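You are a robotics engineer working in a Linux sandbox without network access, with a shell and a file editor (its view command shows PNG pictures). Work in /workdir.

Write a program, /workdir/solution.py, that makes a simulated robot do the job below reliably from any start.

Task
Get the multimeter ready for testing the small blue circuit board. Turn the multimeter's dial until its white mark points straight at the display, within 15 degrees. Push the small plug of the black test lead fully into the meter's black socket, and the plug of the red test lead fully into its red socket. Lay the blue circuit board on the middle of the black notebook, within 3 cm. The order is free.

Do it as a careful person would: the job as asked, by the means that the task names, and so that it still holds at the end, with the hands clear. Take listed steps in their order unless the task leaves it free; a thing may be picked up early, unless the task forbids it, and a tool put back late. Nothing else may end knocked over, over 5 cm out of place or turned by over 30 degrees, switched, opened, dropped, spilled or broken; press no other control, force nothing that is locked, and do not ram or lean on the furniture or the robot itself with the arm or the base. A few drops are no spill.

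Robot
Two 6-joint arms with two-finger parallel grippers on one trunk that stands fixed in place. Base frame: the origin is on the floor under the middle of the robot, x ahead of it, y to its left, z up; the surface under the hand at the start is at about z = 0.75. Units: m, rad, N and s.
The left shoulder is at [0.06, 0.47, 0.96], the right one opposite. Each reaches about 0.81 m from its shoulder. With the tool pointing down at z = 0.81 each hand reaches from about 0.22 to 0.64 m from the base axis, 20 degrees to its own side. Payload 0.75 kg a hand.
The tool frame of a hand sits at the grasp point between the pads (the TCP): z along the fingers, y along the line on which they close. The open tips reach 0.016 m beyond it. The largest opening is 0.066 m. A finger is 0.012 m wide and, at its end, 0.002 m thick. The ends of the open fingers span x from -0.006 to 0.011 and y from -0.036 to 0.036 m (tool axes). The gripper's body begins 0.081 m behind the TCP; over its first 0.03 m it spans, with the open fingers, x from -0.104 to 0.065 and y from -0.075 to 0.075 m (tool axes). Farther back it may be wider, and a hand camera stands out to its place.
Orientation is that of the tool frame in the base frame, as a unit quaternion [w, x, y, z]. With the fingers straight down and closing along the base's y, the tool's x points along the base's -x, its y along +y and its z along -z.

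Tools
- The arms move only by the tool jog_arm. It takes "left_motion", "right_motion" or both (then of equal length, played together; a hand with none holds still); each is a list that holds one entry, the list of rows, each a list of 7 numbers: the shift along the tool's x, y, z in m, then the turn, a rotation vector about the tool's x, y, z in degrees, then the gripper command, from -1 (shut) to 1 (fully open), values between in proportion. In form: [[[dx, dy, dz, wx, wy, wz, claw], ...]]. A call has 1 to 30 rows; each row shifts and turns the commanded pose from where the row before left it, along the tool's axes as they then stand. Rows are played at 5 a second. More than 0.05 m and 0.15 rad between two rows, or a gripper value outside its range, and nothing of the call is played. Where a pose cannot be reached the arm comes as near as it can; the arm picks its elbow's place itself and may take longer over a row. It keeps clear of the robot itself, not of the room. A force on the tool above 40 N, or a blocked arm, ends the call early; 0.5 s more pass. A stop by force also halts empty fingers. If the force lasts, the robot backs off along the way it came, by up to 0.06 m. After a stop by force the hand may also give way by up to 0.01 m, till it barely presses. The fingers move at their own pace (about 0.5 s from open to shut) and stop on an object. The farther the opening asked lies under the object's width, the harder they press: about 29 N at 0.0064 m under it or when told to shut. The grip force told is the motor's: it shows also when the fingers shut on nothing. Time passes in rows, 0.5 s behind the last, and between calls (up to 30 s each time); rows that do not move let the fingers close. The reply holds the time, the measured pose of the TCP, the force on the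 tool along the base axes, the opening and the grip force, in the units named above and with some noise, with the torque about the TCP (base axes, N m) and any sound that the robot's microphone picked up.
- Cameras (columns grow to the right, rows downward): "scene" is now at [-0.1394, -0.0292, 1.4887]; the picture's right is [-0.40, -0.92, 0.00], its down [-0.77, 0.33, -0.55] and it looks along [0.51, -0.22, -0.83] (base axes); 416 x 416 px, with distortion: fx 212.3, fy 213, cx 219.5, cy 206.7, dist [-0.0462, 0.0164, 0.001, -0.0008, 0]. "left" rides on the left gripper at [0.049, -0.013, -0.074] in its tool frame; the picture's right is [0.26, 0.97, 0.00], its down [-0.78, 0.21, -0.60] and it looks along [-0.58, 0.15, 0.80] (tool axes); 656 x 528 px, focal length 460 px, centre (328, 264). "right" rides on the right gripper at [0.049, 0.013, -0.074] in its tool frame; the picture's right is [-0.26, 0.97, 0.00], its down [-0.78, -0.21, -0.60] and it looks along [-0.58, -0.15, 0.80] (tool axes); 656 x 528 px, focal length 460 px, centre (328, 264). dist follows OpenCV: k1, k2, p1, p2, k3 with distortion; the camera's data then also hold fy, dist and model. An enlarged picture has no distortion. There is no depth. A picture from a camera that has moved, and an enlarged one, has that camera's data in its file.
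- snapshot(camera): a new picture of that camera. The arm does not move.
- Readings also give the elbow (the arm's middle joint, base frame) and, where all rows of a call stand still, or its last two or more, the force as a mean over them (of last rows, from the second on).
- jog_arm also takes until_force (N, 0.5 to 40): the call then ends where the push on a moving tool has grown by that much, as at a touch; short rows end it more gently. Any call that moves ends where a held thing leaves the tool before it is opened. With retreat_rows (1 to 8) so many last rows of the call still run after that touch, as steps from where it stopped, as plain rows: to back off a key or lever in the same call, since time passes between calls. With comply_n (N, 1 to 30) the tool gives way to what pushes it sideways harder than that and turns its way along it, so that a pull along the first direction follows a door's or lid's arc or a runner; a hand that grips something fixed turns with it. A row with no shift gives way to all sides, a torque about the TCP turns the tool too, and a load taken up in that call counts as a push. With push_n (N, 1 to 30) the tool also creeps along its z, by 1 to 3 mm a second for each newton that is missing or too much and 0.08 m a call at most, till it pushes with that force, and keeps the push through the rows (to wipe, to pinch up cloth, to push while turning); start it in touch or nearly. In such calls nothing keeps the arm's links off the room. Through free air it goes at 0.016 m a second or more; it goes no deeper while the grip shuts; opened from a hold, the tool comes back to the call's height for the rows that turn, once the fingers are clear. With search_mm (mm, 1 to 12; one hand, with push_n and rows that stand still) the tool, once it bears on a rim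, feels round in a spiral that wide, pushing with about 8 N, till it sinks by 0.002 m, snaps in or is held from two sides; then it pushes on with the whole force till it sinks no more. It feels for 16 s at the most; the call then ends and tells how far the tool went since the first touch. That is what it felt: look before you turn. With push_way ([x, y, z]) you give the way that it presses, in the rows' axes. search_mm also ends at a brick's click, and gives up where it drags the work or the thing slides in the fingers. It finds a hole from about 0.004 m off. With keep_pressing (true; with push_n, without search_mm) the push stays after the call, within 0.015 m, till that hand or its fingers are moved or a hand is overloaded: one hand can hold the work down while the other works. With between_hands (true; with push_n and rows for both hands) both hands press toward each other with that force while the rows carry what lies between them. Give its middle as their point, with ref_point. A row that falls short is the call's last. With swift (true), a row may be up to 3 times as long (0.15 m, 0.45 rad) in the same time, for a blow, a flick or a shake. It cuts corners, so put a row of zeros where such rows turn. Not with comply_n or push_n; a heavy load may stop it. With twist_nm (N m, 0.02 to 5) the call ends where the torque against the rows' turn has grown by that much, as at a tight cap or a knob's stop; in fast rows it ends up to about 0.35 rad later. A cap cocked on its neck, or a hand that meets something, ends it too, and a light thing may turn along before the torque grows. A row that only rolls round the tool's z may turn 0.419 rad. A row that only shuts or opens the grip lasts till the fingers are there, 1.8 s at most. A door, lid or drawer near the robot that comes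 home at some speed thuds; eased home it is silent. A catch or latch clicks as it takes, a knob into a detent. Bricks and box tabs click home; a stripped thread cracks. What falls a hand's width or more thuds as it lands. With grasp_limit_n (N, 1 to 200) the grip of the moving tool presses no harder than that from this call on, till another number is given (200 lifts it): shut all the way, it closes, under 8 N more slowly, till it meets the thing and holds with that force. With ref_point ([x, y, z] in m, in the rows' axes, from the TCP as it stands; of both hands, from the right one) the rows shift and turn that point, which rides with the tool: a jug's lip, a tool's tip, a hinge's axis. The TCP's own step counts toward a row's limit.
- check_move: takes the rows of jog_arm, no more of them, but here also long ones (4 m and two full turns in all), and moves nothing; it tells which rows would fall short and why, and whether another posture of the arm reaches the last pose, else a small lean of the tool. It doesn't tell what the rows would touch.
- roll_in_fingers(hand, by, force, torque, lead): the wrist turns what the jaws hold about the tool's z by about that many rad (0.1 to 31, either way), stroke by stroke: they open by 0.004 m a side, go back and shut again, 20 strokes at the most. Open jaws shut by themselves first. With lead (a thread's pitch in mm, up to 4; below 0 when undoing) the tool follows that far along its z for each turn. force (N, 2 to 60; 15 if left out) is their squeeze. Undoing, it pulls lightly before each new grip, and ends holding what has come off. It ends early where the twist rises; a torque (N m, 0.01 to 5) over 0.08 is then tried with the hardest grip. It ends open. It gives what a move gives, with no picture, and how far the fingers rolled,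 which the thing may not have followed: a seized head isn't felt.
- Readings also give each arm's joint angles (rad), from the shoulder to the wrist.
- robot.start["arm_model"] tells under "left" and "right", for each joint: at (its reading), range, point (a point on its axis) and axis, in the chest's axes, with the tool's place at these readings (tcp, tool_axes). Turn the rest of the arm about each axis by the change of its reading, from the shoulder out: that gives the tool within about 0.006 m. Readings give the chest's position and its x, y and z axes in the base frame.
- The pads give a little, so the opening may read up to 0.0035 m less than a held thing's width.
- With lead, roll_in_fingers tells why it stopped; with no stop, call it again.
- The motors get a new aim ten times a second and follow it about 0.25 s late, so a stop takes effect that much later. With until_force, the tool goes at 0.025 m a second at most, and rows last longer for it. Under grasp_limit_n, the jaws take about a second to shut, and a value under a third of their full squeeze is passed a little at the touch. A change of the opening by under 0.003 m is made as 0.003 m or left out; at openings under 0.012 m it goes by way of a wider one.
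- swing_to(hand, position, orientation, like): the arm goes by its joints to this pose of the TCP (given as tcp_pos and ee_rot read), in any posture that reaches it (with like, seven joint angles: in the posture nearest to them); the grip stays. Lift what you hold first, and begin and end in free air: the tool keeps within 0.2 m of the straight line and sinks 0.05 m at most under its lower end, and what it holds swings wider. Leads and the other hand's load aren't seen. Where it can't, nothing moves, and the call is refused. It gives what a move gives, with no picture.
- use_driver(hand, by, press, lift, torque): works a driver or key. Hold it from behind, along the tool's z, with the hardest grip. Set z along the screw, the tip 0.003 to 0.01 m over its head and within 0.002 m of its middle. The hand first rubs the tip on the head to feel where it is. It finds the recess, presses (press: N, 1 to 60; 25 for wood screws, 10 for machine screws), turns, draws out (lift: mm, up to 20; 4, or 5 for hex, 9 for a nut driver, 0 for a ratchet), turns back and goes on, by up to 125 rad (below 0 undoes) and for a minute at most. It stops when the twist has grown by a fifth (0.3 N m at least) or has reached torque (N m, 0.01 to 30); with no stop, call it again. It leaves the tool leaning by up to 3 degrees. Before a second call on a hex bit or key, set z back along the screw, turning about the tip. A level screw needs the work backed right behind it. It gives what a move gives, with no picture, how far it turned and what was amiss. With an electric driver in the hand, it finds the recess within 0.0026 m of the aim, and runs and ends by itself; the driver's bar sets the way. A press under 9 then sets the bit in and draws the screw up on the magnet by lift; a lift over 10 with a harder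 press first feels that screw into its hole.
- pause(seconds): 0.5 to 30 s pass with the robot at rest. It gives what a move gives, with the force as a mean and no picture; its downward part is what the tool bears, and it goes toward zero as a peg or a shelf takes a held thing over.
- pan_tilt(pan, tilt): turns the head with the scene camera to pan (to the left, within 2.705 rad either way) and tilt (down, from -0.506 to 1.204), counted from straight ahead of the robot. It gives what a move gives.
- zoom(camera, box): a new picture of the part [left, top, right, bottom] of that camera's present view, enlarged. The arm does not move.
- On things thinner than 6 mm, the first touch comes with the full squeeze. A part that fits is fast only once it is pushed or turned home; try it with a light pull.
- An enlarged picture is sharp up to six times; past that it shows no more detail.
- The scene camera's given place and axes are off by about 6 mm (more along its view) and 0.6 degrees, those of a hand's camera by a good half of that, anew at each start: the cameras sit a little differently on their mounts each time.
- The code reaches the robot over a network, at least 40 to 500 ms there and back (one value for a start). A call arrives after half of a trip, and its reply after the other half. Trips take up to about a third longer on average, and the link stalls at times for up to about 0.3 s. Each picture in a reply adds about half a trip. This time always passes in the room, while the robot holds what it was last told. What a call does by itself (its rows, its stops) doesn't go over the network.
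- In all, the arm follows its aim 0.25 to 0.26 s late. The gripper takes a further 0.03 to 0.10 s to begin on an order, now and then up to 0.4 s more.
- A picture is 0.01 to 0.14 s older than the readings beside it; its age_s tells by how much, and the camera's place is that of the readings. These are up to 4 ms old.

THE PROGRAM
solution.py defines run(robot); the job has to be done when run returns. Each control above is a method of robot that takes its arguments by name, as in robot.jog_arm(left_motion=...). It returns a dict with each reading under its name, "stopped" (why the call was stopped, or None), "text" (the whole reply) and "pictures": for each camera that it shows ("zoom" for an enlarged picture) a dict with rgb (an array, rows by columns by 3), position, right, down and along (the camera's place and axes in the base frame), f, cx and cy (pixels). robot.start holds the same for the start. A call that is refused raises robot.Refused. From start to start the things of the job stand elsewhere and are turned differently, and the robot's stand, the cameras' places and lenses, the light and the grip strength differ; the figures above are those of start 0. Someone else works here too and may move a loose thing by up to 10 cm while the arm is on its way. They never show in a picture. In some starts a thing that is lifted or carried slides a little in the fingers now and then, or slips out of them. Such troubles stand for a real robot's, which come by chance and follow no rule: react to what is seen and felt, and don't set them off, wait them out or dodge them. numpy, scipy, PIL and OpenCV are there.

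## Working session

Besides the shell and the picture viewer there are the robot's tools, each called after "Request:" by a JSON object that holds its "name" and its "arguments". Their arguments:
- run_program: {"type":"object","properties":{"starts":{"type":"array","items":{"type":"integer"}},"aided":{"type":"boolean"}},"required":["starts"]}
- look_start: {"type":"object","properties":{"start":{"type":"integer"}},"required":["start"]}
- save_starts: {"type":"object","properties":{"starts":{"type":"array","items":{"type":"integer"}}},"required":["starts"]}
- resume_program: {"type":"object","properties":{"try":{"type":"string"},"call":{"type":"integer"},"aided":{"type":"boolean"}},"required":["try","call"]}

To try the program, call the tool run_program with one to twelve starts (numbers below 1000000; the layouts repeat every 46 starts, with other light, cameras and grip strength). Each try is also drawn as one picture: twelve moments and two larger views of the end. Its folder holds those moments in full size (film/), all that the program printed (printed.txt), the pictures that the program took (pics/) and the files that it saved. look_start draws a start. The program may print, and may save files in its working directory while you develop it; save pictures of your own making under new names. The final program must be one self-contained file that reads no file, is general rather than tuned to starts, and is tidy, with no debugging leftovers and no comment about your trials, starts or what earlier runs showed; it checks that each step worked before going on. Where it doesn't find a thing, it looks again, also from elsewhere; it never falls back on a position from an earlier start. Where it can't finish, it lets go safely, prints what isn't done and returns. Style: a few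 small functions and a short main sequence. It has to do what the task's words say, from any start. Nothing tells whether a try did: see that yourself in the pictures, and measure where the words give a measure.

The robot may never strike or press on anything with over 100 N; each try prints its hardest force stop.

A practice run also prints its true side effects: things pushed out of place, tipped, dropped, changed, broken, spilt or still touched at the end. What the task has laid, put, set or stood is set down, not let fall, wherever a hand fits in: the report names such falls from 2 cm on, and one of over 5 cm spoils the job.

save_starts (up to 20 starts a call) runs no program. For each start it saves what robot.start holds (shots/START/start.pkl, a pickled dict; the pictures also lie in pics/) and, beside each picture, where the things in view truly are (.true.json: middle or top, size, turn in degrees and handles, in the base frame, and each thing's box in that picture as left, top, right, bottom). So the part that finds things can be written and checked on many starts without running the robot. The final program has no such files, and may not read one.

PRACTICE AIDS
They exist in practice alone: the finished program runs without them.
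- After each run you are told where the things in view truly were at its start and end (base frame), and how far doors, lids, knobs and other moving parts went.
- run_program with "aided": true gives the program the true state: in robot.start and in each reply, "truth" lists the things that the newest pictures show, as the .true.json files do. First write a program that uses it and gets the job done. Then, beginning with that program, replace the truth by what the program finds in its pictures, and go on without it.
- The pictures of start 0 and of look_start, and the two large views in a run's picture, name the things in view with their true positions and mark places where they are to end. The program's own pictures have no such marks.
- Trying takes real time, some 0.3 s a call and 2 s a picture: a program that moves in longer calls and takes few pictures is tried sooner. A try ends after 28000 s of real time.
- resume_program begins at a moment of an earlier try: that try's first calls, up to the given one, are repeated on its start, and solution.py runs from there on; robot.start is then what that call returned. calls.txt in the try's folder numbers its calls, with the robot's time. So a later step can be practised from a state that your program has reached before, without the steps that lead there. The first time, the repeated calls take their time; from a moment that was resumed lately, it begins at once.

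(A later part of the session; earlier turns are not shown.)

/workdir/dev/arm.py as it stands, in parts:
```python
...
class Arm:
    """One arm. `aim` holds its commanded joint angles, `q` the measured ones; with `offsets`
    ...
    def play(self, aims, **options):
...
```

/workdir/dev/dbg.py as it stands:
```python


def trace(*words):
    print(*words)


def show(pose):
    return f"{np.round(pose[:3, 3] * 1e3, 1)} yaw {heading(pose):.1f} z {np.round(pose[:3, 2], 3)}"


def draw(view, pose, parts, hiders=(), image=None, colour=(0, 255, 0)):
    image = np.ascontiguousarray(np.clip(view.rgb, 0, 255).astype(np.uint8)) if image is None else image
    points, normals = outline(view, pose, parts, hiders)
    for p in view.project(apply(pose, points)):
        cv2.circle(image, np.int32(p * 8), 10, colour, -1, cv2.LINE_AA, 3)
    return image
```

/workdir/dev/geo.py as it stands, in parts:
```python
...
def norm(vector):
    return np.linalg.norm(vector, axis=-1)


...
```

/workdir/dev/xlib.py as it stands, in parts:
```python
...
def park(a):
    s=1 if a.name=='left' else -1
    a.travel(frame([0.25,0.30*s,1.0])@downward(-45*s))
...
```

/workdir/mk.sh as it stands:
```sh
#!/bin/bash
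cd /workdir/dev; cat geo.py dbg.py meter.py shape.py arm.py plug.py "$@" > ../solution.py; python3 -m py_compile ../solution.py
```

View /workdir/pics/m.png

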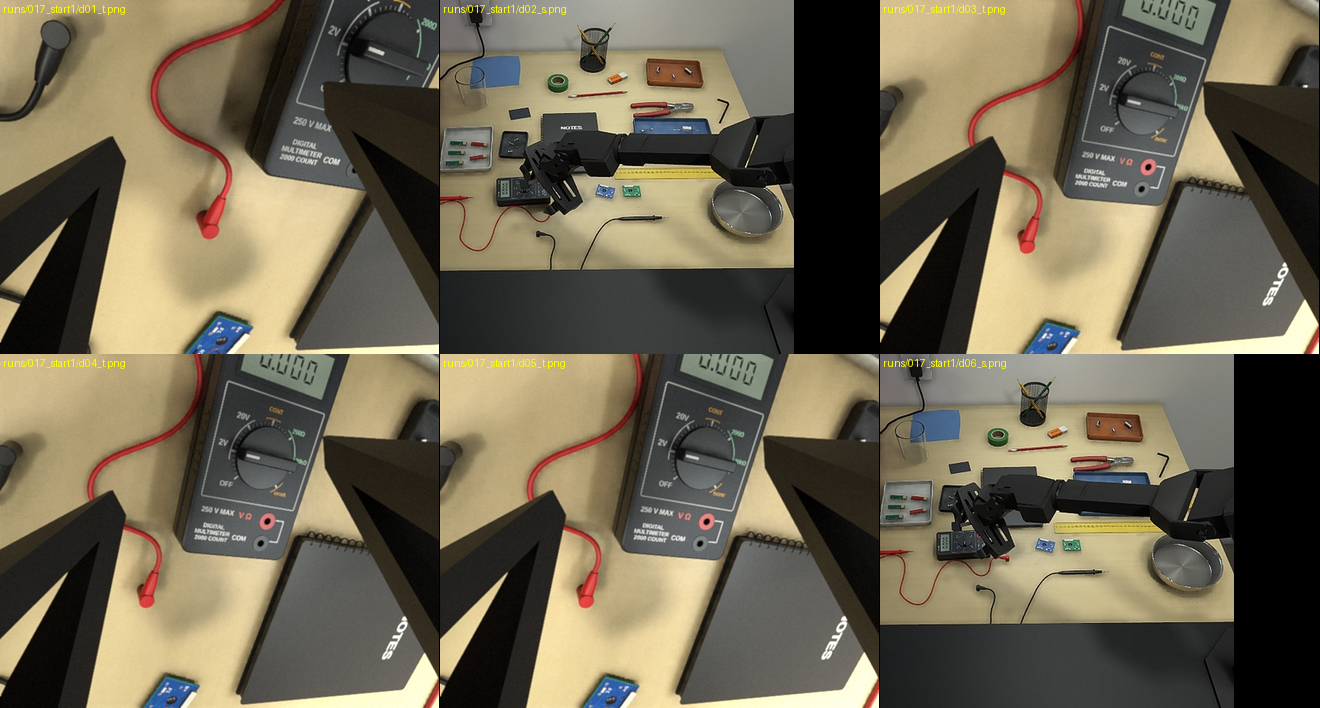

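```bash
cd /workdir; cat > dev/e13.py <<'E'
def run(robot):
    arms=[Arm(robot,'left'),Arm(robot,'right')];a=arms[1]
    for b in arms: park(b)
    def line(q,n): return [a.aim+(q-a.aim)*k/n for k in range(1,n+1)]
    def probe(tag):
        q=a.q.copy();v0=robot.snapshot(camera='right')['pictures']['right'];a.play([a.aim]*2);v1=robot.snapshot(camera='right')['pictures']['right']
        g=[cv2.cvtColor(np.uint8(v['rgb']),cv2.COLOR_RGB2GRAY) for v in (v0,v1)]
        fl=cv2.calcOpticalFlowFarneback(g[0],g[1],None,0.5,6,41,3,7,1.5,0)[:150]
        print(tag,'late',np.round((q-a.q)*1e3),'lead',np.round((a.aim-a.q)*1e3),'flow',np.round(np.percentile(norm(fl),[50,90]),1),v0['age_s'])
    A=np.array([1.04,1.14,0.36,-0.08,1.52,1.96]);B=np.array([1.05,0.75,1.21,-0.12,0.8,2.01]);A[1]-=0.08;B[1]-=0.08
    a.play(line(A,30));probe('go')
    for n in (5,10,20):
        a.play(line(B,n));probe(f'retract {n}');a.play(line(A,n));probe(f'extend {n}')
    U=A-[0,0.35,0,0,0,0]
    for n in (5,10):
        a.play(line(U,n));probe(f'up {n}');a.play(line(A,n));probe(f'down {n}')
E
./mk.sh xlib.py e13.py
```

```text
(no output)
```

Request:
{"name": "run_program", "arguments": {"starts": [1], "aided": true}}

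```text
start 1: the program ran to its end; ended at 48 s after 46 calls; force stops 2, the hardest at 40 N; side effects: none; picture: runs/018_start1/film.png
truly, at the start (base frame, m): range dial middle [0.417, 0.065, 0.78], turned to 45.0 degrees (shut 0.0, open 270.0); multimeter middle [0.417, 0.069, 0.763], turned 4.0 degrees; test lead plug middle [0.38, -0.029, 0.757], turned -94.0 degrees; salvaged circuit board middle [0.42, -0.127, 0.754], turned -109.0 degrees; notebook middle [0.583, -0.048, 0.756], turned -89.0 degrees; test probe middle [0.341, -0.21, 0.756], turned -90.0 degrees; spare circuit board middle [0.42, -0.19, 0.754], turned -90.0 degrees; test lead middle [0.35, 0.198, 0.752]; test probe middle [0.403, 0.24, 0.755], turned -89.0 degrees; ruler middle [0.476, -0.31, 0.751], turned -90.0 degrees; glass fuse middle [0.542, -0.253, 0.757], turned -98.0 degrees; small battery middle [0.529, 0.188, 0.759], turned -78.0 degrees; case screw middle [0.552, 0.107, 0.756], turned 50.0 degrees; small battery middle [0.511, 0.246, 0.759], turned -87.0 degrees; case screw middle [0.566, 0.097, 0.756], turned -50.0 degrees; steel parts dish middle [0.35, -0.43, 0.771], turned -90.0 degrees
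truly, at the end (base frame, m): range dial middle [0.417, 0.065, 0.78], turned to 45.0 degrees (shut 0.0, open 270.0); test lead plug middle [0.3, 0.027, 0.757], turned 80.0 degrees; multimeter middle [0.417, 0.069, 0.763], turned 4.0 degrees; test lead plug middle [0.38, -0.029, 0.757], turned -94.0 degrees; salvaged circuit board middle [0.42, -0.127, 0.754], turned -109.0 degrees; notebook middle [0.583, -0.048, 0.756], turned -89.0 degrees; test lead middle [0.35, 0.198, 0.752]; case screw middle [0.552, 0.107, 0.756], turned 50.0 degrees; case screw middle [0.566, 0.097, 0.756], turned -50.0 degrees; small battery middle [0.529, 0.188, 0.759], turned -78.0 degrees; test probe middle [0.403, 0.24, 0.755], turned -89.0 degrees; screw tray middle [0.575, 0.1, 0.756], turned -94.0 degrees; case screw middle [0.579, 0.106, 0.756], turned 5.0 degrees; case screw middle [0.594, 0.094, 0.756], turned -10.0 degrees; small battery middle [0.511, 0.246, 0.759], turned -87.0 degrees; small battery middle [0.574, 0.189, 0.759], turned -98.0 degrees
truly, parts that move: range dial turns from 0 (shut) to 270 (open) degrees: 45 at the start, 45 to 45 on the way, 45 at the end
go late [-0. -2. 17.  0.  1. -1.] lead [  0. -47. 105.   6. -56.   5.] flow [20.4 37.2] 0.017
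retract 5 late [ -0.   0. -22.   2.   1.  -0.] lead [ -2. -29. -16.  11.  -5.  -8.] flow [ 6.8 10.9] 0.036
extend 5 late [  0. -19.  18.   0.  -6.   1.] lead [ -4. -28.  27.   6. -14.  -2.] flow [19.3 32. ] 0.048
retract 10 late [-0.  3. -1. -0.  2. -0.] lead [  3. -30.  -6.   0.  -3.   5.] flow [1.9 3.3] 0.017
extend 10 late [ -0.   2. -14.   0.   7.   1.] lead [ -2. -45.  51.   7. -28.   1.] flow [19.3 31.5] 0.04
retract 20 late [ -0.   6. -36.  -0.  18.  -0.] lead [ -0.   6. -36.  -0.  18.  -0.] flow [ 6.8 17.7] 0.019
extend 20 late [-0. -2. 14.  1. -5.  0.] lead [  -1.   37. -111.    4.   61.   -1.] flow [0.8 3.1] 0.023
up 5 late [ 0.  1.  1.  0. -1.  0.] lead [   0.   38. -131.   -1.   61.   -2.] flow [0.4 0.9] 0.045
down 5 late [ 0. -0. -3. -0.  1.  0.] lead [   1.   75. -125.    2.   64.   -1.] flow [0.4 1.3] 0.018
up 10 late [-0. -1.  0.  0. -0. -0.] lead [-0. -1.  0.  0. -0. -0.] flow [0.4 0.9] 0.043
down 10 late [0. 0. 0. 0. 0. 0.] lead [  1.  25. -61.   1.  33.   1.] flow [0.3 0.5] 0.042
```

```bash
cd /workdir && ls && ls dev runs && cat mk.sh && cat dev/geo.py dev/dbg.py
```

```text
__pycache__
a1.py
a10.py
a11.py
a12.py
a13.py
a14.py
a15.py
a2.py
a3.py
a4.py
a5.py
a6.py
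a7.py
a8.py
a9.py
dev
mk.sh
mont.py
pics
runs
shots
solution.py
start0
summ.py
dev:
arm.py
arm0.py
arm1.py
base.py
dbg.py
e10.py
e11.py
e12.py
e13.py
e2.py
e3.py
e4.py
e5.py
e6.py
e7.py
e8.py
e9.py
faces.pkl
geo.py
kin.py
meter.py
off.py
plug.py
shape.py
xlib.py

runs:
002_start1
003_start1
004_start0
004_start2
004_start3
005_start2
005_start3
005_start7
006_start3
006_start7
007_start1
008_start1
009_start1
010_start1
011_start1
012_start1
013_start1
014_start1
015_start1
016_start1
016_start6
017_start1
018_start1
#!/bin/bash
cd /workdir/dev; cat geo.py dbg.py meter.py shape.py arm.py plug.py "$@" > ../solution.py; python3 -m py_compile ../solution.py
import cv2
import numpy as np
from scipy.ndimage import gaussian_filter1d
from scipy.optimize import least_squares
from scipy.spatial.transform import Rotation

MM = 0.001
DESK = 0.75
UP = np.array([0.0, 0.0, 1.0])


def frame(origin=(0, 0, 0), axes=np.eye(3)):
    pose = np.eye(4)
    pose[:3, :3], pose[:3, 3] = axes, origin
    return pose


def turn(axis, degrees):
    return frame(axes=Rotation.from_euler(axis, degrees, degrees=True).as_matrix())


def level(origin, yaw=0.0):
    return frame(origin) @ turn("z", yaw)


def heading(pose):
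    return np.degrees(np.arctan2(pose[1, 0], pose[0, 0]))


def inverse(pose):
    return np.linalg.inv(pose)


def apply(pose, points):
    return np.asarray(points, float) @ pose[:3, :3].T + pose[:3, 3]


def nudged(pose, step):
    """The pose shifted by step[:3] and turned by step[3:], in its own axes."""
    return pose @ frame(step[:3], Rotation.from_rotvec(step[3:]).as_matrix())


def step_to(pose, goal):
    change = inverse(pose) @ goal
    return np.r_[change[:3, 3], Rotation.from_matrix(change[:3, :3]).as_rotvec()]


def wrap(degrees):
    return (degrees + 180) % 360 - 180


def norm(vector):
    return np.linalg.norm(vector, axis=-1)


def grid(*spans):
    return np.reshape(np.meshgrid(*[np.linspace(*span) for span in spans]), (len(spans), -1)).T


def downward(yaw, tilt=0.0):
    """Tool axes with the fingers down, the camera facing along yaw, the tips tilted forward."""
    return turn("z", yaw) @ turn("y", 180 - tilt)


class View:
    """A picture with its camera."""

    def __init__(self, picture, shift=0.0):
        axes = np.column_stack([picture["right"], picture["down"], picture["along"]])
        self.pose = frame(picture["position"] + shift, Rotation.from_matrix(axes).as_matrix())
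        self.rgb = np.asarray(picture["rgb"], np.float32)
        self.f, self.centre = picture["f"], np.array([picture["cx"], picture["cy"]])
        self.size = np.array(self.rgb.shape[1::-1])

    def project(self, points):
        local = apply(inverse(self.pose), points)
        return self.centre + self.f * local[..., :2] / np.maximum(local[..., 2:], MM)

    def on_plane(self, pixels, plane):
        """Where the rays through these pixels meet a frame's plane z = 0, in that frame."""
        camera = inverse(plane) @ self.pose
        flat = (np.asarray(pixels) - self.centre) / self.f
        rays = np.concatenate([flat, np.ones_like(flat[..., :1])], -1) @ camera[:3, :3].T
        return camera[:3, 3] - rays * camera[2, 3] / rays[..., 2:]

    def plan(self, plane, half, pitch):
        """The plane z = 0 of a frame as seen from straight above, and where it is in view."""
        xs, ys = (np.arange(-round(h / pitch), round(h / pitch) + 1) * pitch for h in half)
        grid = np.dstack([*np.meshgrid(xs, -ys), np.zeros((len(ys), len(xs)))])
        pixels = self.project(apply(plane, grid)).astype(np.float32)
        blur = 0.4 * self.f * pitch / norm(plane[:3, 3] - self.pose[:3, 3])
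        source = cv2.GaussianBlur(self.rgb, (0, 0), max(blur, 0.3))
        image = cv2.remap(source, pixels, None, cv2.INTER_LINEAR, borderMode=cv2.BORDER_REPLICATE)
        return image, ((pixels >= 0) & (pixels <= self.size - 1)).all(-1)


def plan_point(image, pixels, pitch):
    """Plan pixels (column, row) as points of the plan's frame."""
    flat = (np.asarray(pixels, float) - (np.array(image.shape[1::-1]) - 1) / 2) * [pitch, -pitch]
    return np.concatenate([flat, np.zeros_like(flat[..., :1])], -1)


def trace(*words):
    print(*words)


def show(pose):
    return f"{np.round(pose[:3, 3] * 1e3, 1)} yaw {heading(pose):.1f} z {np.round(pose[:3, 2], 3)}"


def draw(view, pose, parts, hiders=(), image=None, colour=(0, 255, 0)):
    image = np.ascontiguousarray(np.clip(view.rgb, 0, 255).astype(np.uint8)) if image is None else image
    points, normals = outline(view, pose, parts, hiders)
    for p in view.project(apply(pose, points)):
        cv2.circle(image, np.int32(p * 8), 10, colour, -1, cv2.LINE_AA, 3)
    return image
```

```bash
cd /workdir && cat dev/arm.py dev/meter.py
```

```text
JOINTS = [0, 1, 3, 4, 5, 6]
OPENING = 66 * MM
TIP = np.array([2.8, 0.0, 16.0]) * MM
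WIGGLE = np.array([0, 0, 0, 0, 0, 0.025])
STIFFNESS = np.array([43, 265, 227, 10, 37, 10.4])
HAND = np.vstack([grid((-0.104, 0.065, 9), (-0.075, 0.075, 8), (-0.081, -0.16, 3)),
                  grid((0.03, 0.07, 3), (-0.03, 0.03, 3), (-0.058, 0, 1))])


class Arm:
    """One arm. `aim` holds its commanded joint angles, `q` the measured ones; with `offsets`
    added these give `pose`, where the tool truly is."""

    def __init__(self, robot, name):
        self.robot, self.name = robot, name
        model = robot.start["arm_model"][name]
        chest = frame(robot.start["chest position"], np.transpose(robot.start["chest axes"]))
        self.zero = np.array(model["at"])[JOINTS]
        self.limits = np.array(model["range"])[JOINTS]
        self.points = apply(chest, np.array(model["point"])[JOINTS])
        axes = np.array(model["axis"])[JOINTS] @ chest[:3, :3].T
        self.axes = axes / norm(axes)[:, None]
        self.tool = chest @ frame(model["tcp"], Rotation.from_matrix(np.transpose(model["tool_axes"])).as_matrix())
        self.offsets, self.mount = np.zeros(6), np.zeros(3)
        self.leads = np.array([[-3.3, -30, -5, -1, -6, -5], [3.3, 13, 3, 1, 2, 0]]) * 0.001
        self.read(robot.start)
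        self.aim, self.claw = self.q, 1.0
        self.lens = View(robot.start["pictures"][name])
        self.lens.pose = inverse(self.forward(self.q)[0]) @ self.lens.pose

    def read(self, reply):
        w, x, y, z = reply[self.name + "_ee_rot"]
        told = frame(reply[self.name + "_tcp_pos"], Rotation.from_quat([x, y, z, w]).as_matrix())
        q = np.array(reply[self.name + "_joint angles"])[JOINTS]
        pose, jacobian = self.forward(q)
        weights = np.array([4, 4, 4, 0.7, 0.7, 0.7])
        system = np.vstack([jacobian * weights[:, None], np.eye(6)])
        self.q = q + np.linalg.lstsq(system, np.r_[step_to(pose, told) * weights, np.zeros(6)], rcond=None)[0]
        self.width = reply[self.name + "_width"]
        self.force = np.array(reply[self.name + "_ft_force"])
        self.reply = reply

    def forward(self, q):
        """The tool's pose at these joint angles, and the Jacobian in the tool's axes."""
        pose, axes, points = np.eye(4), [], []
        for axis, point, angle in zip(self.axes, self.points, q - self.zero):
            axes.append(pose[:3, :3] @ axis)
            points.append(apply(pose, point))
            rotation = cv2.Rodrigues(axis * angle)[0]
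            pose = pose @ frame(point - rotation @ point, rotation)
        pose = pose @ self.tool
        shifts = np.cross(axes, pose[:3, 3] - points)
        return pose, np.hstack([shifts @ pose[:3, :3], np.array(axes) @ pose[:3, :3]]).T

    def error(self, q, offsets):
        return inverse(self.forward(q)[0]) @ self.forward(q + offsets)[0]

    @property
    def pose(self):
        return self.forward(self.q + self.offsets)[0]

    def joints_for(self, goal, near=None):
        """Elbow-up joint readings for a pose, or None where it is out of reach."""
        wrist = apply(goal, [0, 0, -0.2])
        bearing = self.bearing(wrist)
        if norm(wrist - self.points[1]) > 0.604:
            return None
        q = np.array([np.radians(bearing) * self.axes[0, 2], 0.5, 1.2, 0.0, 1.3, 0.0])
        q[5] = np.radians(wrap(heading(goal) - 180 - bearing)) * -self.axes[0, 2]
        q = q if near is None else near + self.offsets
        for _ in range(30):
            pose, jacobian = self.forward(q)
            miss = step_to(pose, goal)
            if norm(miss) < 1e-5:
                q = q - self.offsets
                inside = (q > self.limits[:, 0] + 0.03) & (q < self.limits[:, 1] - 0.03)
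                return q if inside.all() else None
            q = q + np.clip(np.linalg.solve(jacobian, miss), -0.3, 0.3)
        return None

    def play(self, aims, **options):
        rows = []
        for aim in aims:
            step = step_to(self.forward(self.aim)[0], self.forward(aim)[0])
            rows.append([*step[:3].tolist(), *np.degrees(step[3:]).tolist(), float(self.claw)])
            self.aim = aim
        for first in range(0, len(rows), 30):
            self.read(self.robot.jog_arm(**{self.name + "_motion": [rows[first:first + 30]]}, **options))
            if self.reply["stopped"]:
                self.aim = self.q
                return False
        return True

    def travel(self, goal, stride=0.04):
        """Goes to a pose through free air, straight as far as the joints allow."""
        start, end = self.pose, self.joints_for(goal)
        for count in range(1, 120):
            aims = []
            for share in np.arange(1, count + 1) / count:
                q = self.q + (end - self.q) * share
                pose = frame(start[:3, 3] + (goal - start)[:3, 3] * share, self.forward(q + self.offsets)[0][:3, :3])
                straight = self.joints_for(pose, q)
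                aims.append(q if straight is None else straight)
            poses = [self.forward(aim)[0] for aim in [self.aim] + aims]
            steps = np.array([step_to(a, b) for a, b in zip(poses, poses[1:])])
            if norm(steps[:, :3]).max() < stride and norm(steps[:, 3:]).max() < 0.14:
                return self.play(aims)

    def shift(self, change, stride=0.008, **options):
        """Turns the joints by this much, each command leading its joint by the friction."""
        jacobian = self.forward(self.q)[1]
        moving, side = abs(change) * norm(jacobian[:3].T).clip(0.05) > 0.25 * MM, (change > 0).astype(int)
        start = np.where(moving, self.q + self.leads[side, range(6)], self.aim)
        count = int(max(norm(jacobian[:3] @ change) / stride, norm(jacobian[3:] @ change) / 0.1)) + 1
        before = self.q
        aims = [start + change * moving * k / count for k in range(count + 1)]
        done = self.play(aims + [aims[-1] + WIGGLE, aims[-1]], **options)
        moved = moving & ((self.q - before) * np.sign(change) > 0.002) & done
        self.leads[side[moved], moved] += 0.4 * ((self.aim - self.q)[moved] - self.leads[side[moved], moved])
        trace("   shift", np.round(change * 1e3, 1), np.round((self.q - before) * 1e3, 1), np.round((self.aim - self.q) * 1e3, 1))
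        return done

    def glide(self, goal, **options):
        return self.shift(self.joints_for(goal, self.q) - self.q, **options)

    def grip(self, width, **options):
        self.claw = np.clip(2 * width / OPENING - 1, -1, 1)
        self.play([self.aim] * 3, **options)

    def look(self, point=None, zoom=1.0):
        """A picture from the hand's camera, whole or enlarged round a point."""
        if point is None:
            picture = self.robot.snapshot(camera=self.name)["pictures"][self.name]
        else:
            half = self.lens.size / zoom / 2
            middle = self.lens.project(apply(inverse(self.pose), point) - self.mount)
            middle = np.clip(middle, half, self.lens.size - half)
            corners = np.int32([*(middle - half), *(middle + half)]).tolist()
            picture = self.robot.zoom(camera=self.name, box=corners)["pictures"]["zoom"]
        view = View(picture)
        view.pose = self.pose @ frame(self.mount) @ inverse(self.forward(self.q)[0]) @ view.pose
        return view

    def find_mount(self, views):
        """Finds the camera's shift on its mount from the open fingertips in several pictures."""
        bright = np.log(np.max([view.rgb.mean(-1) for view in views], 0) + 25)
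        tips = [np.vstack([part[:4], (part[:4] + part[4:]) / 2]) for part in finger_parts(OPENING)]
        roots = [np.vstack([0.55 * part[:4] + 0.45 * part[4:], part[4:]]) for part in finger_parts(OPENING)]
        fits = [fit_outline(self.lens, -bright, frame(start), tips, [0.01] * 3 + [0.001] * 3,
                            np.array([6, 4, 2, 1, 1]) * MM, roots)
                for start in np.array([[0, 0, 0], [0, -4, 0], [0, 4, 0], [-4, 0, 0], [4, 0, 0]]) * MM]
        pose, share = max(fits, key=lambda fit: fit[1])
        trace("mount", self.name, np.round(-pose[:3, 3] * 1e3, 1), np.round([f[1] for f in fits], 2))
        return -pose[:3, 3]

    def find_offsets(self, sights, meter):
        """Fits the joints' offsets so that all sights (q, meter from the tool) show one level meter."""
        def misses(x):
            pose = meter @ level(x[6:9], np.degrees(x[9]))
            steps = [step_to(pose, self.forward(q + x[:6])[0] @ frame(self.mount) @ seen) for q, seen in sights]
            prior = np.r_[x[:6] / [0.008, 0.01, 0.015, 0.05, 0.05, 0.05], (pose[2, 3] - FACE_Z) / (2 * MM)]
            return np.r_[np.ravel(np.divide(steps, [0.7 * MM] * 3 + [0.006] * 3)), prior]

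        fit = least_squares(misses, np.r_[self.offsets, np.zeros(4)], loss="soft_l1", f_scale=2, x_scale=0.01)
        trace("offsets", np.round(fit.x * 1e3, 1), np.round(abs(fit.fun[:-7]).reshape(-1, 6).max(1), 1))
        return fit.x[:6], meter @ level(fit.x[6:9], np.degrees(fit.x[9]))

    def bearing(self, point):
        out = point - self.points[1]
        return np.degrees(np.arctan2(out[1], out[0]))

    def clearance(self, pose, blocks):
        """How near the hand's body and the forearm come to the desk or to a block (pose, half sizes)."""
        wrist = apply(pose, [0, 0, -0.2])
        forearm = np.linspace(wrist, self.points[1] + 0.15 * UP, 12)[:, None] + grid((-0.04, 0.04, 2), (-0.04, 0.04, 2), (-0.04, 0, 1))
        points = np.vstack([apply(pose, HAND), *forearm])
        gaps = [norm(np.maximum(abs(apply(inverse(block), points)) - half, 0)).min() for block, half in blocks]
        return min(gaps + [points[:, 2].min() - DESK - 10 * MM])

    def viewpoints(self, target, blocks, distance, slant=28):
        """Reachable poses (with their joint angles) that show a target above the fingertips, steepest first."""
        ray = turn("y", -slant)[:3, 2]
        found = []
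        for lean in (-20, -5, 10, 25):
            for spin in (0, 55, -55, 110, -110):
                pose = frame(target) @ downward(self.bearing(target), lean) @ turn("z", spin)
                for stretch in (1, 1.3):
                    placed = pose @ frame(-self.lens.pose[:3, 3] - ray * distance * stretch)
                    q = self.joints_for(placed)
                    if q is not None and self.clearance(placed, blocks) > 0.03:
                        found.append((pose[2, :3] @ ray + 0.001 * abs(spin), placed, q))
                        break
        return [entry[1:] for entry in sorted(found, key=lambda entry: entry[0]) if entry[0] < -0.5]

FACE_Z = DESK + 26 * MM
FACE_HALF = (34 * MM, 68 * MM)
FACE_PITCH = 0.25 * MM
SOCKETS = {"red": np.array([14.2, -34.6, 0.7]) * MM, "black": np.array([14.2, -48.7, 0.7]) * MM}


def sketch(shapes, half, pitch, ground):
    """Draws (colour, outline in mm, line width or 0 for filled) shapes as a plan."""
    fine = 4
    middle = np.array([round(h / pitch) for h in half])
    image = np.full((*(fine * (2 * middle[::-1] + 1)), 3), ground, np.uint8)
    for colour, outline, width in shapes:
        pixels = (np.array(outline) * [MM, -MM] / pitch + middle + 0.5) * fine - 0.5
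        pixels = [np.int32(np.round(pixels * 16))]
        if width:
            cv2.polylines(image, pixels, False, colour, max(1, round(width * MM / pitch * fine)), shift=4)
        else:
            cv2.fillPoly(image, pixels, colour, shift=4)
    return cv2.resize(image, 2 * middle + 1, interpolation=cv2.INTER_AREA).astype(np.float32)


def box(left, low, right, high):
    return [(left, low), (right, low), (right, high), (left, high), (left, low)]


def arc(x, y, radius, first=0, last=360):
    angles = np.radians(np.linspace(first, last, 40))
    return np.column_stack([x + radius * np.cos(angles), y + radius * np.sin(angles)])


def meter_sketch(half, pitch):
    white = (200, 200, 200)
    shapes = [((60, 62, 66), box(-34, -59, 34, 67), 0),
              ((135, 150, 135), box(-25, 36.9, 25, 57.4), 0),
              (white, box(-30, -25.8, 30, 30.8), 0.75),
              (white, [(20, -33.5), (26, -33.5), (26, -47.3), (20, -47.3)], 0.75),
              (white, arc(0, 0, 20, 121, 193), 0.7),
              ((120, 170, 140), arc(0, 0, 20, -13, 59), 0.7),
              ((40, 40, 42), arc(0, 0, 16.5), 0),
              ((170, 60, 60), arc(14.2, -34.6, 5.2), 0),
              ((10, 10, 10), arc(14.2, -34.6, 2.2), 0),
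              ((10, 10, 10), arc(14.2, -48.7, 2.2), 0)]
    shapes += [(white, [arc(0, 0, r, a)[0] for r in (17, 19.8)], 1.1) for a in range(0, 226, 45)]
    return sketch(shapes, half, pitch, (190, 170, 125))


def detail(image, pitch, size):
    """Log brightness without what is wider than size."""
    grey = np.log(image.mean(-1) + 25)
    return grey - cv2.GaussianBlur(grey, (0, 0), size / pitch)


def best_match(image, template, yaws, pitch):
    """Score, place and yaw at which a square template fits a plan best."""
    side = template.shape[0]
    image = cv2.copyMakeBorder(image, *[side // 2] * 4, cv2.BORDER_CONSTANT, value=0)
    found = []
    for yaw in yaws:
        matrix = cv2.getRotationMatrix2D(((side - 1) / 2,) * 2, float(yaw), 1)
        turned = cv2.warpAffine(template, matrix, (side, side))
        scores = cv2.matchTemplate(image, turned / np.sum(turned ** 2), cv2.TM_CCORR)
        _, score, _, pixel = cv2.minMaxLoc(scores)
        found.append((score, level(plan_point(scores, pixel, pitch), yaw)))
    return max(found, key=lambda entry: entry[0])


def subpixel_peak(scores):
    _, top, _, (x, y) = cv2.minMaxLoc(scores)
    if not (0 < x < scores.shape[1] - 1 and 0 < y < scores.shape[0] - 1):
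        return 0.0, np.zeros(2)
    cuts = np.array([scores[y, x - 1:x + 2], scores[y - 1:y + 2, x]])
    bend = np.minimum(cuts[:, 0] - 2 * cuts[:, 1] + cuts[:, 2], -1e-6)
    return top, [x, y] + (cuts[:, 0] - cuts[:, 2]) / (2 * bend) - (len(scores) - 1) / 2


class Face:
    """The meter's face as a pattern of patches by which its pose is found in a picture."""

    PATCH = 16

    def __init__(self, image, usable=True):
        self.pattern = detail(image, FACE_PITCH, 2 * MM)
        spots = plan_point(image, np.dstack(np.indices(image.shape[:2])[::-1]), FACE_PITCH) / MM
        mask = (norm(spots) > 20) & (abs(spots[..., 0]) < 30.5) & (abs(spots[..., 1] - 4) < 58) & usable
        mask &= (abs(spots[..., 0]) > 21) | (abs(spots[..., 1] - 47) > 8)
        corners = cv2.goodFeaturesToTrack(self.pattern, 120, 0.02, 12, mask=np.uint8(mask), blockSize=13)
        self.corners = np.int32(corners[:, 0])

    def matches(self, view, pose, reach):
        """Points of the face and the pixels at which the view shows them."""
        pad = round(reach / FACE_PITCH) + self.PATCH
        image, seen = view.plan(pose, np.add(FACE_HALF, pad * FACE_PITCH), FACE_PITCH)
        now = detail(image, FACE_PITCH, 2 * MM)
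        pairs = []
        for corner in self.corners:
            x, y = corner
            patch = cv2.getRectSubPix(self.pattern, (2 * self.PATCH + 1,) * 2, (float(x), float(y)))
            window = now[y:y + 2 * pad + 1, x:x + 2 * pad + 1]
            score, shift = subpixel_peak(cv2.matchTemplate(window, patch, cv2.TM_CCOEFF_NORMED))
            if score > 0.62 and seen[int(y + pad + shift[1]), int(x + pad + shift[0])]:
                pairs.append([corner, corner + shift])
        points = plan_point(self.pattern, np.reshape(pairs, (-1, 2, 2)), FACE_PITCH)
        return points[:, 0], view.project(apply(pose, points[:, 1]))

    def track(self, view, pose, reaches=(6 * MM, 3 * MM, 1.5 * MM, 1 * MM)):
        """The face's pose in the view, from a guess, and the number of patches that agree."""
        guess, agree = pose, 0
        for reach in reaches:
            points, pixels = self.matches(view, pose, reach)
            if len(points) < 5:
                return guess, 0
            scale = norm(pose[:3, 3] - view.pose[:3, 3]) / view.f

            def misses(step):
                moved = nudged(pose, step)
                prior = step_to(guess, moved) / [0.1, 0.1, 0.1, 0.3, 0.3, 0.3]
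                return np.r_[(view.project(apply(moved, points)) - pixels).ravel() * scale / (reach / 6), prior]

            fit = least_squares(misses, np.zeros(6), loss="cauchy", x_scale=[1, 1, 1, 20, 20, 20])
            pose = nudged(pose, fit.x)
            agree = np.sum(norm(view.project(apply(pose, points)) - pixels) * scale < 0.35 * MM)
        return pose, agree


def spot_meter(view, guess, reach=0.05, yaws=range(-12, 13, 3)):
    pitch = MM
    image, seen = view.plan(guess, (reach + 0.07,) * 2, pitch)
    template = detail(meter_sketch((0.075, 0.075), pitch), pitch, 4 * MM)
    score, pose = best_match(detail(image, pitch, 4 * MM) * seen, template, yaws, pitch)
    return score, guess @ pose
```

```bash
cd /workdir && cat dev/shape.py dev/plug.py dev/xlib.py dev/off.py
```

```text
def ring(radius, level, axis=2, lift=0.0):
    """A circle round the z axis (or, raised by lift, round the x axis), given in mm."""
    x, y = arc(0, 0, radius, 0, 351).T
    points = [x, y, 0 * x + level] if axis == 2 else [0 * x + level, x, y + lift]
    return np.column_stack(points) * MM


def finger_parts(width):
    """The two fingers as convex point sets in the tool's frame."""
    half = width / MM / 2 + 1
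    slices = [(-2.3, 7.9, 2.0, 16), (-11.0, 17.9, 18.0, -29)]
    finger = np.array([[x, half + y, z] for front, back, thick, z in slices
                       for x in (front, back) for y in (0, thick)]) * MM
    return [finger * [1, -1, 1], finger]


def hull_of(view, points):
    pixels = view.project(points)
    order = cv2.convexHull(np.float32(pixels), returnPoints=False).ravel()
    return np.r_[order, order[0]], pixels


def covered(view, parts, pixels, margin=0.0):
    """Which pixels lie within the outline of one of the convex parts."""
    inside = np.zeros(pixels.shape[:-1], bool)
    for part in parts:
        order, corners = hull_of(view, part)
        edges = np.diff(corners[order], axis=0)
        normals = edges[:, ::-1] * [1, -1] / (norm(edges)[:, None] + 1e-9)
        inside |= (pixels @ normals.T - np.sum(corners[order[:-1]] * normals, 1)).max(-1) < margin
    return inside


def outline(view, pose, parts, hiders=(), count=60):
    """Points of a body that form its outline in a view, and the outward normals there."""
    placed = [apply(pose, part) for part in parts]
    points, normals = [], []
    for k, part in enumerate(parts):
        order, corners = hull_of(view, placed[k])
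        edges = np.diff(corners[order], axis=0)
        lengths = np.r_[0, np.cumsum(norm(edges))]
        stations = (np.arange(count) + 0.5) / count * lengths[-1]
        edge = edges[np.searchsorted(lengths, stations) - 1]
        on = np.column_stack([np.interp(stations, lengths, column) for column in part[order].T])
        pixels = view.project(apply(pose, on))
        free = ~covered(view, placed[:k] + placed[k + 1:], pixels, 1) & ~covered(view, hiders, pixels, 3)
        free &= ((pixels > 2) & (pixels < view.size - 3)).all(1)
        points.append(on[free])
        normals.append((edge[:, ::-1] * [1, -1] / norm(edge)[:, None])[free])
    return np.vstack(points), np.vstack(normals)


def edges_near(shade, pixels, normals, reach):
    """How far along each normal the shade falls off most steeply, and by how much."""
    along = np.linspace(-reach, reach, 41)
    spots = np.float32(pixels[:, None] + normals[:, None] * along[:, None])
    profile = cv2.remap(shade, spots, None, cv2.INTER_LINEAR, borderMode=cv2.BORDER_REPLICATE)
    fall = -gaussian_filter1d(profile, 1.5, order=1, mode="nearest") * 3.8
    peak = np.argmax(fall * np.exp(-0.5 * (along / reach) ** 2), 1).clip(1, 39)
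    low, top, high = (fall[range(len(peak)), peak + k] for k in (-1, 0, 1))
    fine = np.clip((low - high) / (2 * np.minimum(low - 2 * top + high, -1e-6)), -1, 1)
    return along[peak] + fine * reach / 20, np.clip(top, 0, None)


def fit_outline(view, shade, guess, parts, spread, reaches, hiders=()):
    """Moves a body from its guessed pose, by about `spread` at most, till its outline lies on the
    edges of `shade` (1 on the body, 0 off it). Gives the pose and the share of outline that fits."""
    pose = guess
    scale = view.f / norm(apply(guess, parts[0][0]) - view.pose[:3, 3])
    for reach in np.multiply(reaches, scale):
        points, normals = outline(view, pose, parts, hiders)
        if len(points) < 10:
            return guess, 0.0
        pixels = view.project(apply(pose, points))
        smooth = cv2.GaussianBlur(shade, (0, 0), max(0.6, reach / 20))
        shifts, strength = edges_near(smooth, pixels, normals, max(reach, 5))
        weight = np.clip(strength / 0.25 - 0.3, 0, 1)

        def off(step):
            return np.sum((view.project(apply(nudged(pose, step), points)) - pixels) * normals, 1) - shifts

        def misses(step):
            soft = np.arcsinh(off(step) / (reach / 8)) * weight
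            return np.r_[soft, step_to(guess, nudged(pose, step)) / spread]

        step = least_squares(misses, np.zeros(6), x_scale=np.array(spread), max_nfev=15).x
        fits = np.mean((abs(off(step)) < max(0.25 * MM * scale, 1.2)) * weight)
        pose = nudged(pose, step)
    return pose, fits


PLUG = [np.vstack([ring(4.5, 0), ring(4.5, 14.55), ring(4.1, 14.95)]),
        np.vstack([ring(3.87, 2, 0, 10.5), ring(3.53, 12.1, 0, 10.5), ring(2.33, 18.1, 0, 10.5)])]
STANCES = [np.eye(4), frame([0, 0, 4.5 * MM]) @ turn("x", 90), frame([0, 0, 4.5 * MM]) @ turn("x", -90)]


def shade_of(rgb, colour):
    """1 where a picture has the colour, 0 where it has not."""
    red, green, blue = np.moveaxis(cv2.GaussianBlur(rgb, (0, 0), 0.6) + 12, -1, 0)
    redness = np.clip(((red - green) / (red + green) - 0.13) / 0.2, 0, 1)
    if colour == "red":
        return redness
    if colour == "blue":
        return np.clip(((blue - red) / (blue + red) - 0.1) / 0.15, 0, 1)
    desk = np.percentile(red, 85)
    return np.clip((0.62 - red / desk) / 0.3, 0, 1) * (1 - redness)


def silhouette(view, parts, origin, scale, size):
    mask = np.zeros(size[::-1], np.uint8)
    for part in parts:
        order, pixels = hull_of(view, part)
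        cv2.fillConvexPoly(mask, np.int32((pixels[order] - origin) * scale * 16), 255, cv2.LINE_AA, 4)
    return mask.astype(np.float32) / 255


def spot_body(view, shade, place, parts, stances, yaws, span, rim):
    """Poses near a place at which a body's silhouette fits the shade, best first, with scores."""
    pitch = rim / 4
    scale = norm(place - view.pose[:3, 3]) / view.f / pitch
    small = cv2.resize(shade, None, fx=scale, fy=scale, interpolation=cv2.INTER_AREA)
    side = int(span / pitch)
    small = cv2.copyMakeBorder(small, *[side] * 4, cv2.BORDER_CONSTANT, value=0)
    origin = view.project(place) - side / scale
    found = []
    for stance in stances:
        for yaw in yaws:
            placed = [apply(level(place, yaw) @ stance, part) for part in parts]
            mask = silhouette(view, placed, origin, scale, (2 * side + 1,) * 2)
            around = cv2.dilate(mask, cv2.getStructuringElement(cv2.MORPH_ELLIPSE, (9, 9))) - mask
            scores = cv2.matchTemplate(small, mask / mask.sum() - around / around.sum(), cv2.TM_CCORR)
            _, score, _, pixel = cv2.minMaxLoc(scores)
            spot = view.on_plane((np.array(pixel) + 0.5) / scale - 0.5, frame(place))
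            found.append((score, level(place + spot, yaw) @ stance))
    return sorted(found, key=lambda entry: -entry[0])


import pickle
from PIL import Image
np.set_printoptions(suppress=True,linewidth=200)
N=[0]
def save(img,tag):
    N[0]+=1;Image.fromarray(np.clip(img,0,255).astype(np.uint8)).save(f'd{N[0]:02d}_{tag}.png')
VIEWS=[]
def keep(tag,v,**k):
    VIEWS.append(dict(tag=tag,rgb=v.rgb.astype(np.uint8),pose=v.pose,f=v.f,centre=v.centre,**k));pickle.dump(VIEWS,open('views.pkl','wb'))
def truth(r,name):
    return [t for t in r['truth'] if t['name']==name]
def park(a):
    s=1 if a.name=='left' else -1
    a.travel(frame([0.25,0.30*s,1.0])@downward(-45*s))
def calibrate(a,T0):
    F=Face(meter_sketch(FACE_HALF,FACE_PITCH))
    sh=a.points[1];b=np.degrees(np.arctan2(T0[1,3]-sh[1],T0[0,3]-sh[0]));out=np.array([np.cos(np.radians(b)),np.sin(np.radians(b)),0])
    S=[];V=[]
    for dy,tilt in [(60,-10),(0,-10),(-60,-10),(-40,15),(0,15),(40,15)]:
        for back in np.arange(0,0.12,0.01):
            g=frame(T0[:3,3]-back*out)@downward(b+dy,tilt)@frame([0.045,0,-0.09])
            if a.joints_for(g) is not None: break
        a.travel(g);v=a.look();V.append(v);s,T=spot_meter(v,T0);T,n=F.track(v,T)
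        trace(dy,tilt,back,round(s,2),n)
        if n>=8: S.append((a.q,a.told,inverse(a.pose)@T,v,T,n))
    a.mount=a.find_mount(V)
    best=max(S,key=lambda s:s[5]);F=Face(best[3].plan(best[4],FACE_HALF,FACE_PITCH)[0])
    a.offsets,T=a.find_offsets([(q,told,frame(a.mount)@seen) for q,told,seen,*_ in S],T0)
    return T,F
def see_plug(a,colour,guess,zoom,tag):
    v=a.look(apply(guess,[0.004,0,0.008]),zoom);sh=shade_of(v.rgb,colour)
    f=spot_body(v,sh,guess[:3,3],PLUG,STANCES[:1],range(0,360,12),0.03,0.002)
    hid=[apply(a.pose,p) for p in finger_parts(a.width)]
    P,fit=fit_outline(v,sh,f[0][1],PLUG,[.003,.003,.001,.05,.05,.2],np.array([2,1.2,.7,.5])*MM,hid)
    trace(tag,round(f[0][0],2),round(fit,2),show(P));save(draw(v,P,PLUG,hid),tag);keep(tag,v,P=P,tool=a.pose,width=a.width,colour=colour)
    return P
def see_held(a,colour,H,tag,zoom=4):
    P=a.pose@H
    v=a.look(apply(P,[0.002,0,0.006]),zoom);sh=shade_of(v.rgb,colour)
    hid=[apply(a.pose,p) for p in finger_parts(a.width)]
    P,fit=fit_outline(v,sh,P,PLUG,[.0005,.0005,.0005,.01,.03,.03],np.array([1.2,.7,.5])*MM,hid)
    H=inverse(a.pose)@P
    trace(tag,round(fit,2),'in hand',show(H),'width',a.width);save(draw(v,P,PLUG,hid),tag);keep(tag,v,P=P,tool=a.pose,width=a.width,colour=colour)
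    return H
def tell(a,tag):
    r=a.reply
    trace(tag,r['stopped'],show(a.pose),a.force,r[a.name+'_width'],r[a.name+'_gripper_force'],[l for l in r['text'].split('\n') if not l.startswith(('left','right','chest','head','clock'))])

import base64
def checkpoint(tag,arms,**k):
    st=[{n:v for n,v in a.__dict__.items() if n not in('robot','reply','lens')}|{'lensd':a.lens.__dict__} for a in arms]
    if 'F' in k: k['F']=k['F'].__dict__
    pickle.dump((st,k),open(f'ck_{tag}.pkl','wb'));trace('checkpoint',tag,arms[0].reply.get('clock'),arms[1].reply.get('clock'))
def restore(robot,path):
    st,k=pickle.load(open(path,'rb'));arms=[]
    for s in st:
        a=Arm.__new__(Arm);a.lens=View.__new__(View);a.lens.__dict__=s.pop('lensd');a.__dict__.update(s);a.robot=robot;a.read(robot.start);arms.append(a)
    if 'F' in k:
        F=Face.__new__(Face);F.__dict__=k['F'];k['F']=F
    return arms,k
STIFF=np.array([43,265,227,10,37,10.4])
def leads_now(a):
    J=a.forward(a.q)[1];return np.linalg.solve(J,step_to(a.told,a.command))
def torques(a):
    J=a.forward(a.q)[1];R=a.told[:3,:3]
    return -J.T@np.r_[R.T@a.force,R.T@np.array(a.reply[a.name+'_ft_torque'])]
def heard(a): return [l for l in a.reply['text'].split('\n') if l.startswith(('heard','stopped'))]
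LEADS=np.array([[-3.3,-31,-5,-1,-6,-6],[3.3,13,4,1,2,-1]])*1e-3
def creep(a,point,target,stride=0.006):
    J=a.forward(a.q)[1]
    Jp=J[:3]+np.cross(J[3:].T,point).T
    miss=apply(inverse(a.pose),target)-point
    change=np.r_[np.linalg.solve(Jp[:,:3],miss),0,0,0]
    lead=leads_now(a);old=lead.copy()
    moving=abs(change)>0.0005;side=(change>0).astype(int)
    for j in range(3):
        if moving[j]:
            e=a.leads[side[j],j]
            lead[j]=max(lead[j],e) if side[j] else min(lead[j],e)
    n=int(norm(miss)/stride)+1
    q0=a.q.copy();c=a.command
    a.play([nudged(c,J@(lead-old+change*k/n)) for k in range(0,n+1)])
    after=apply(inverse(a.pose),target)-point
    trace('  creep',np.round(miss*1e3,1),'->',np.round(after*1e3,1),'change',np.round(change[:3]*1e3,1),'did',np.round((a.q-q0)*1e3).astype(int),'lead',np.round(leads_now(a)*1e3,1))
    return norm(after)
def press(a,point,force,base):
    J=a.forward(a.q)[1];f=a.pose[:3,:3].T@force
    a.play([nudged(a.told,J@(base+J.T@np.r_[f,np.cross(point,f)]/STIFF))]*2)
import pickle,glob,json,sys,time
from PIL import Image
np.set_printoptions(suppress=True,linewidth=200,precision=4)
def load(path):
    j=json.load(open(path+'.json'));j['rgb']=np.array(Image.open(path+'.png').convert('RGB'));j['position']=np.array(j['position']);return View(j)
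def unpack(d):
    v=View.__new__(View);v.rgb=d['rgb'].astype(np.float32);v.pose=d['pose'];v.f=d['f'];v.centre=d['centre'];v.size=np.array(v.rgb.shape[1::-1]);return v
def sheet(ims,cols,w=480,out='/workdir/pics/m.png'):
    h=int(w*ims[0].shape[0]/ims[0].shape[1]);W=Image.new('RGB',(cols*w,h*((len(ims)+cols-1)//cols)))
    for k,im in enumerate(ims): W.paste(Image.fromarray(np.clip(im,0,255).astype(np.uint8)).resize((w,h),Image.LANCZOS),((k%cols)*w,(k//cols)*h))
    W.save(out)
```

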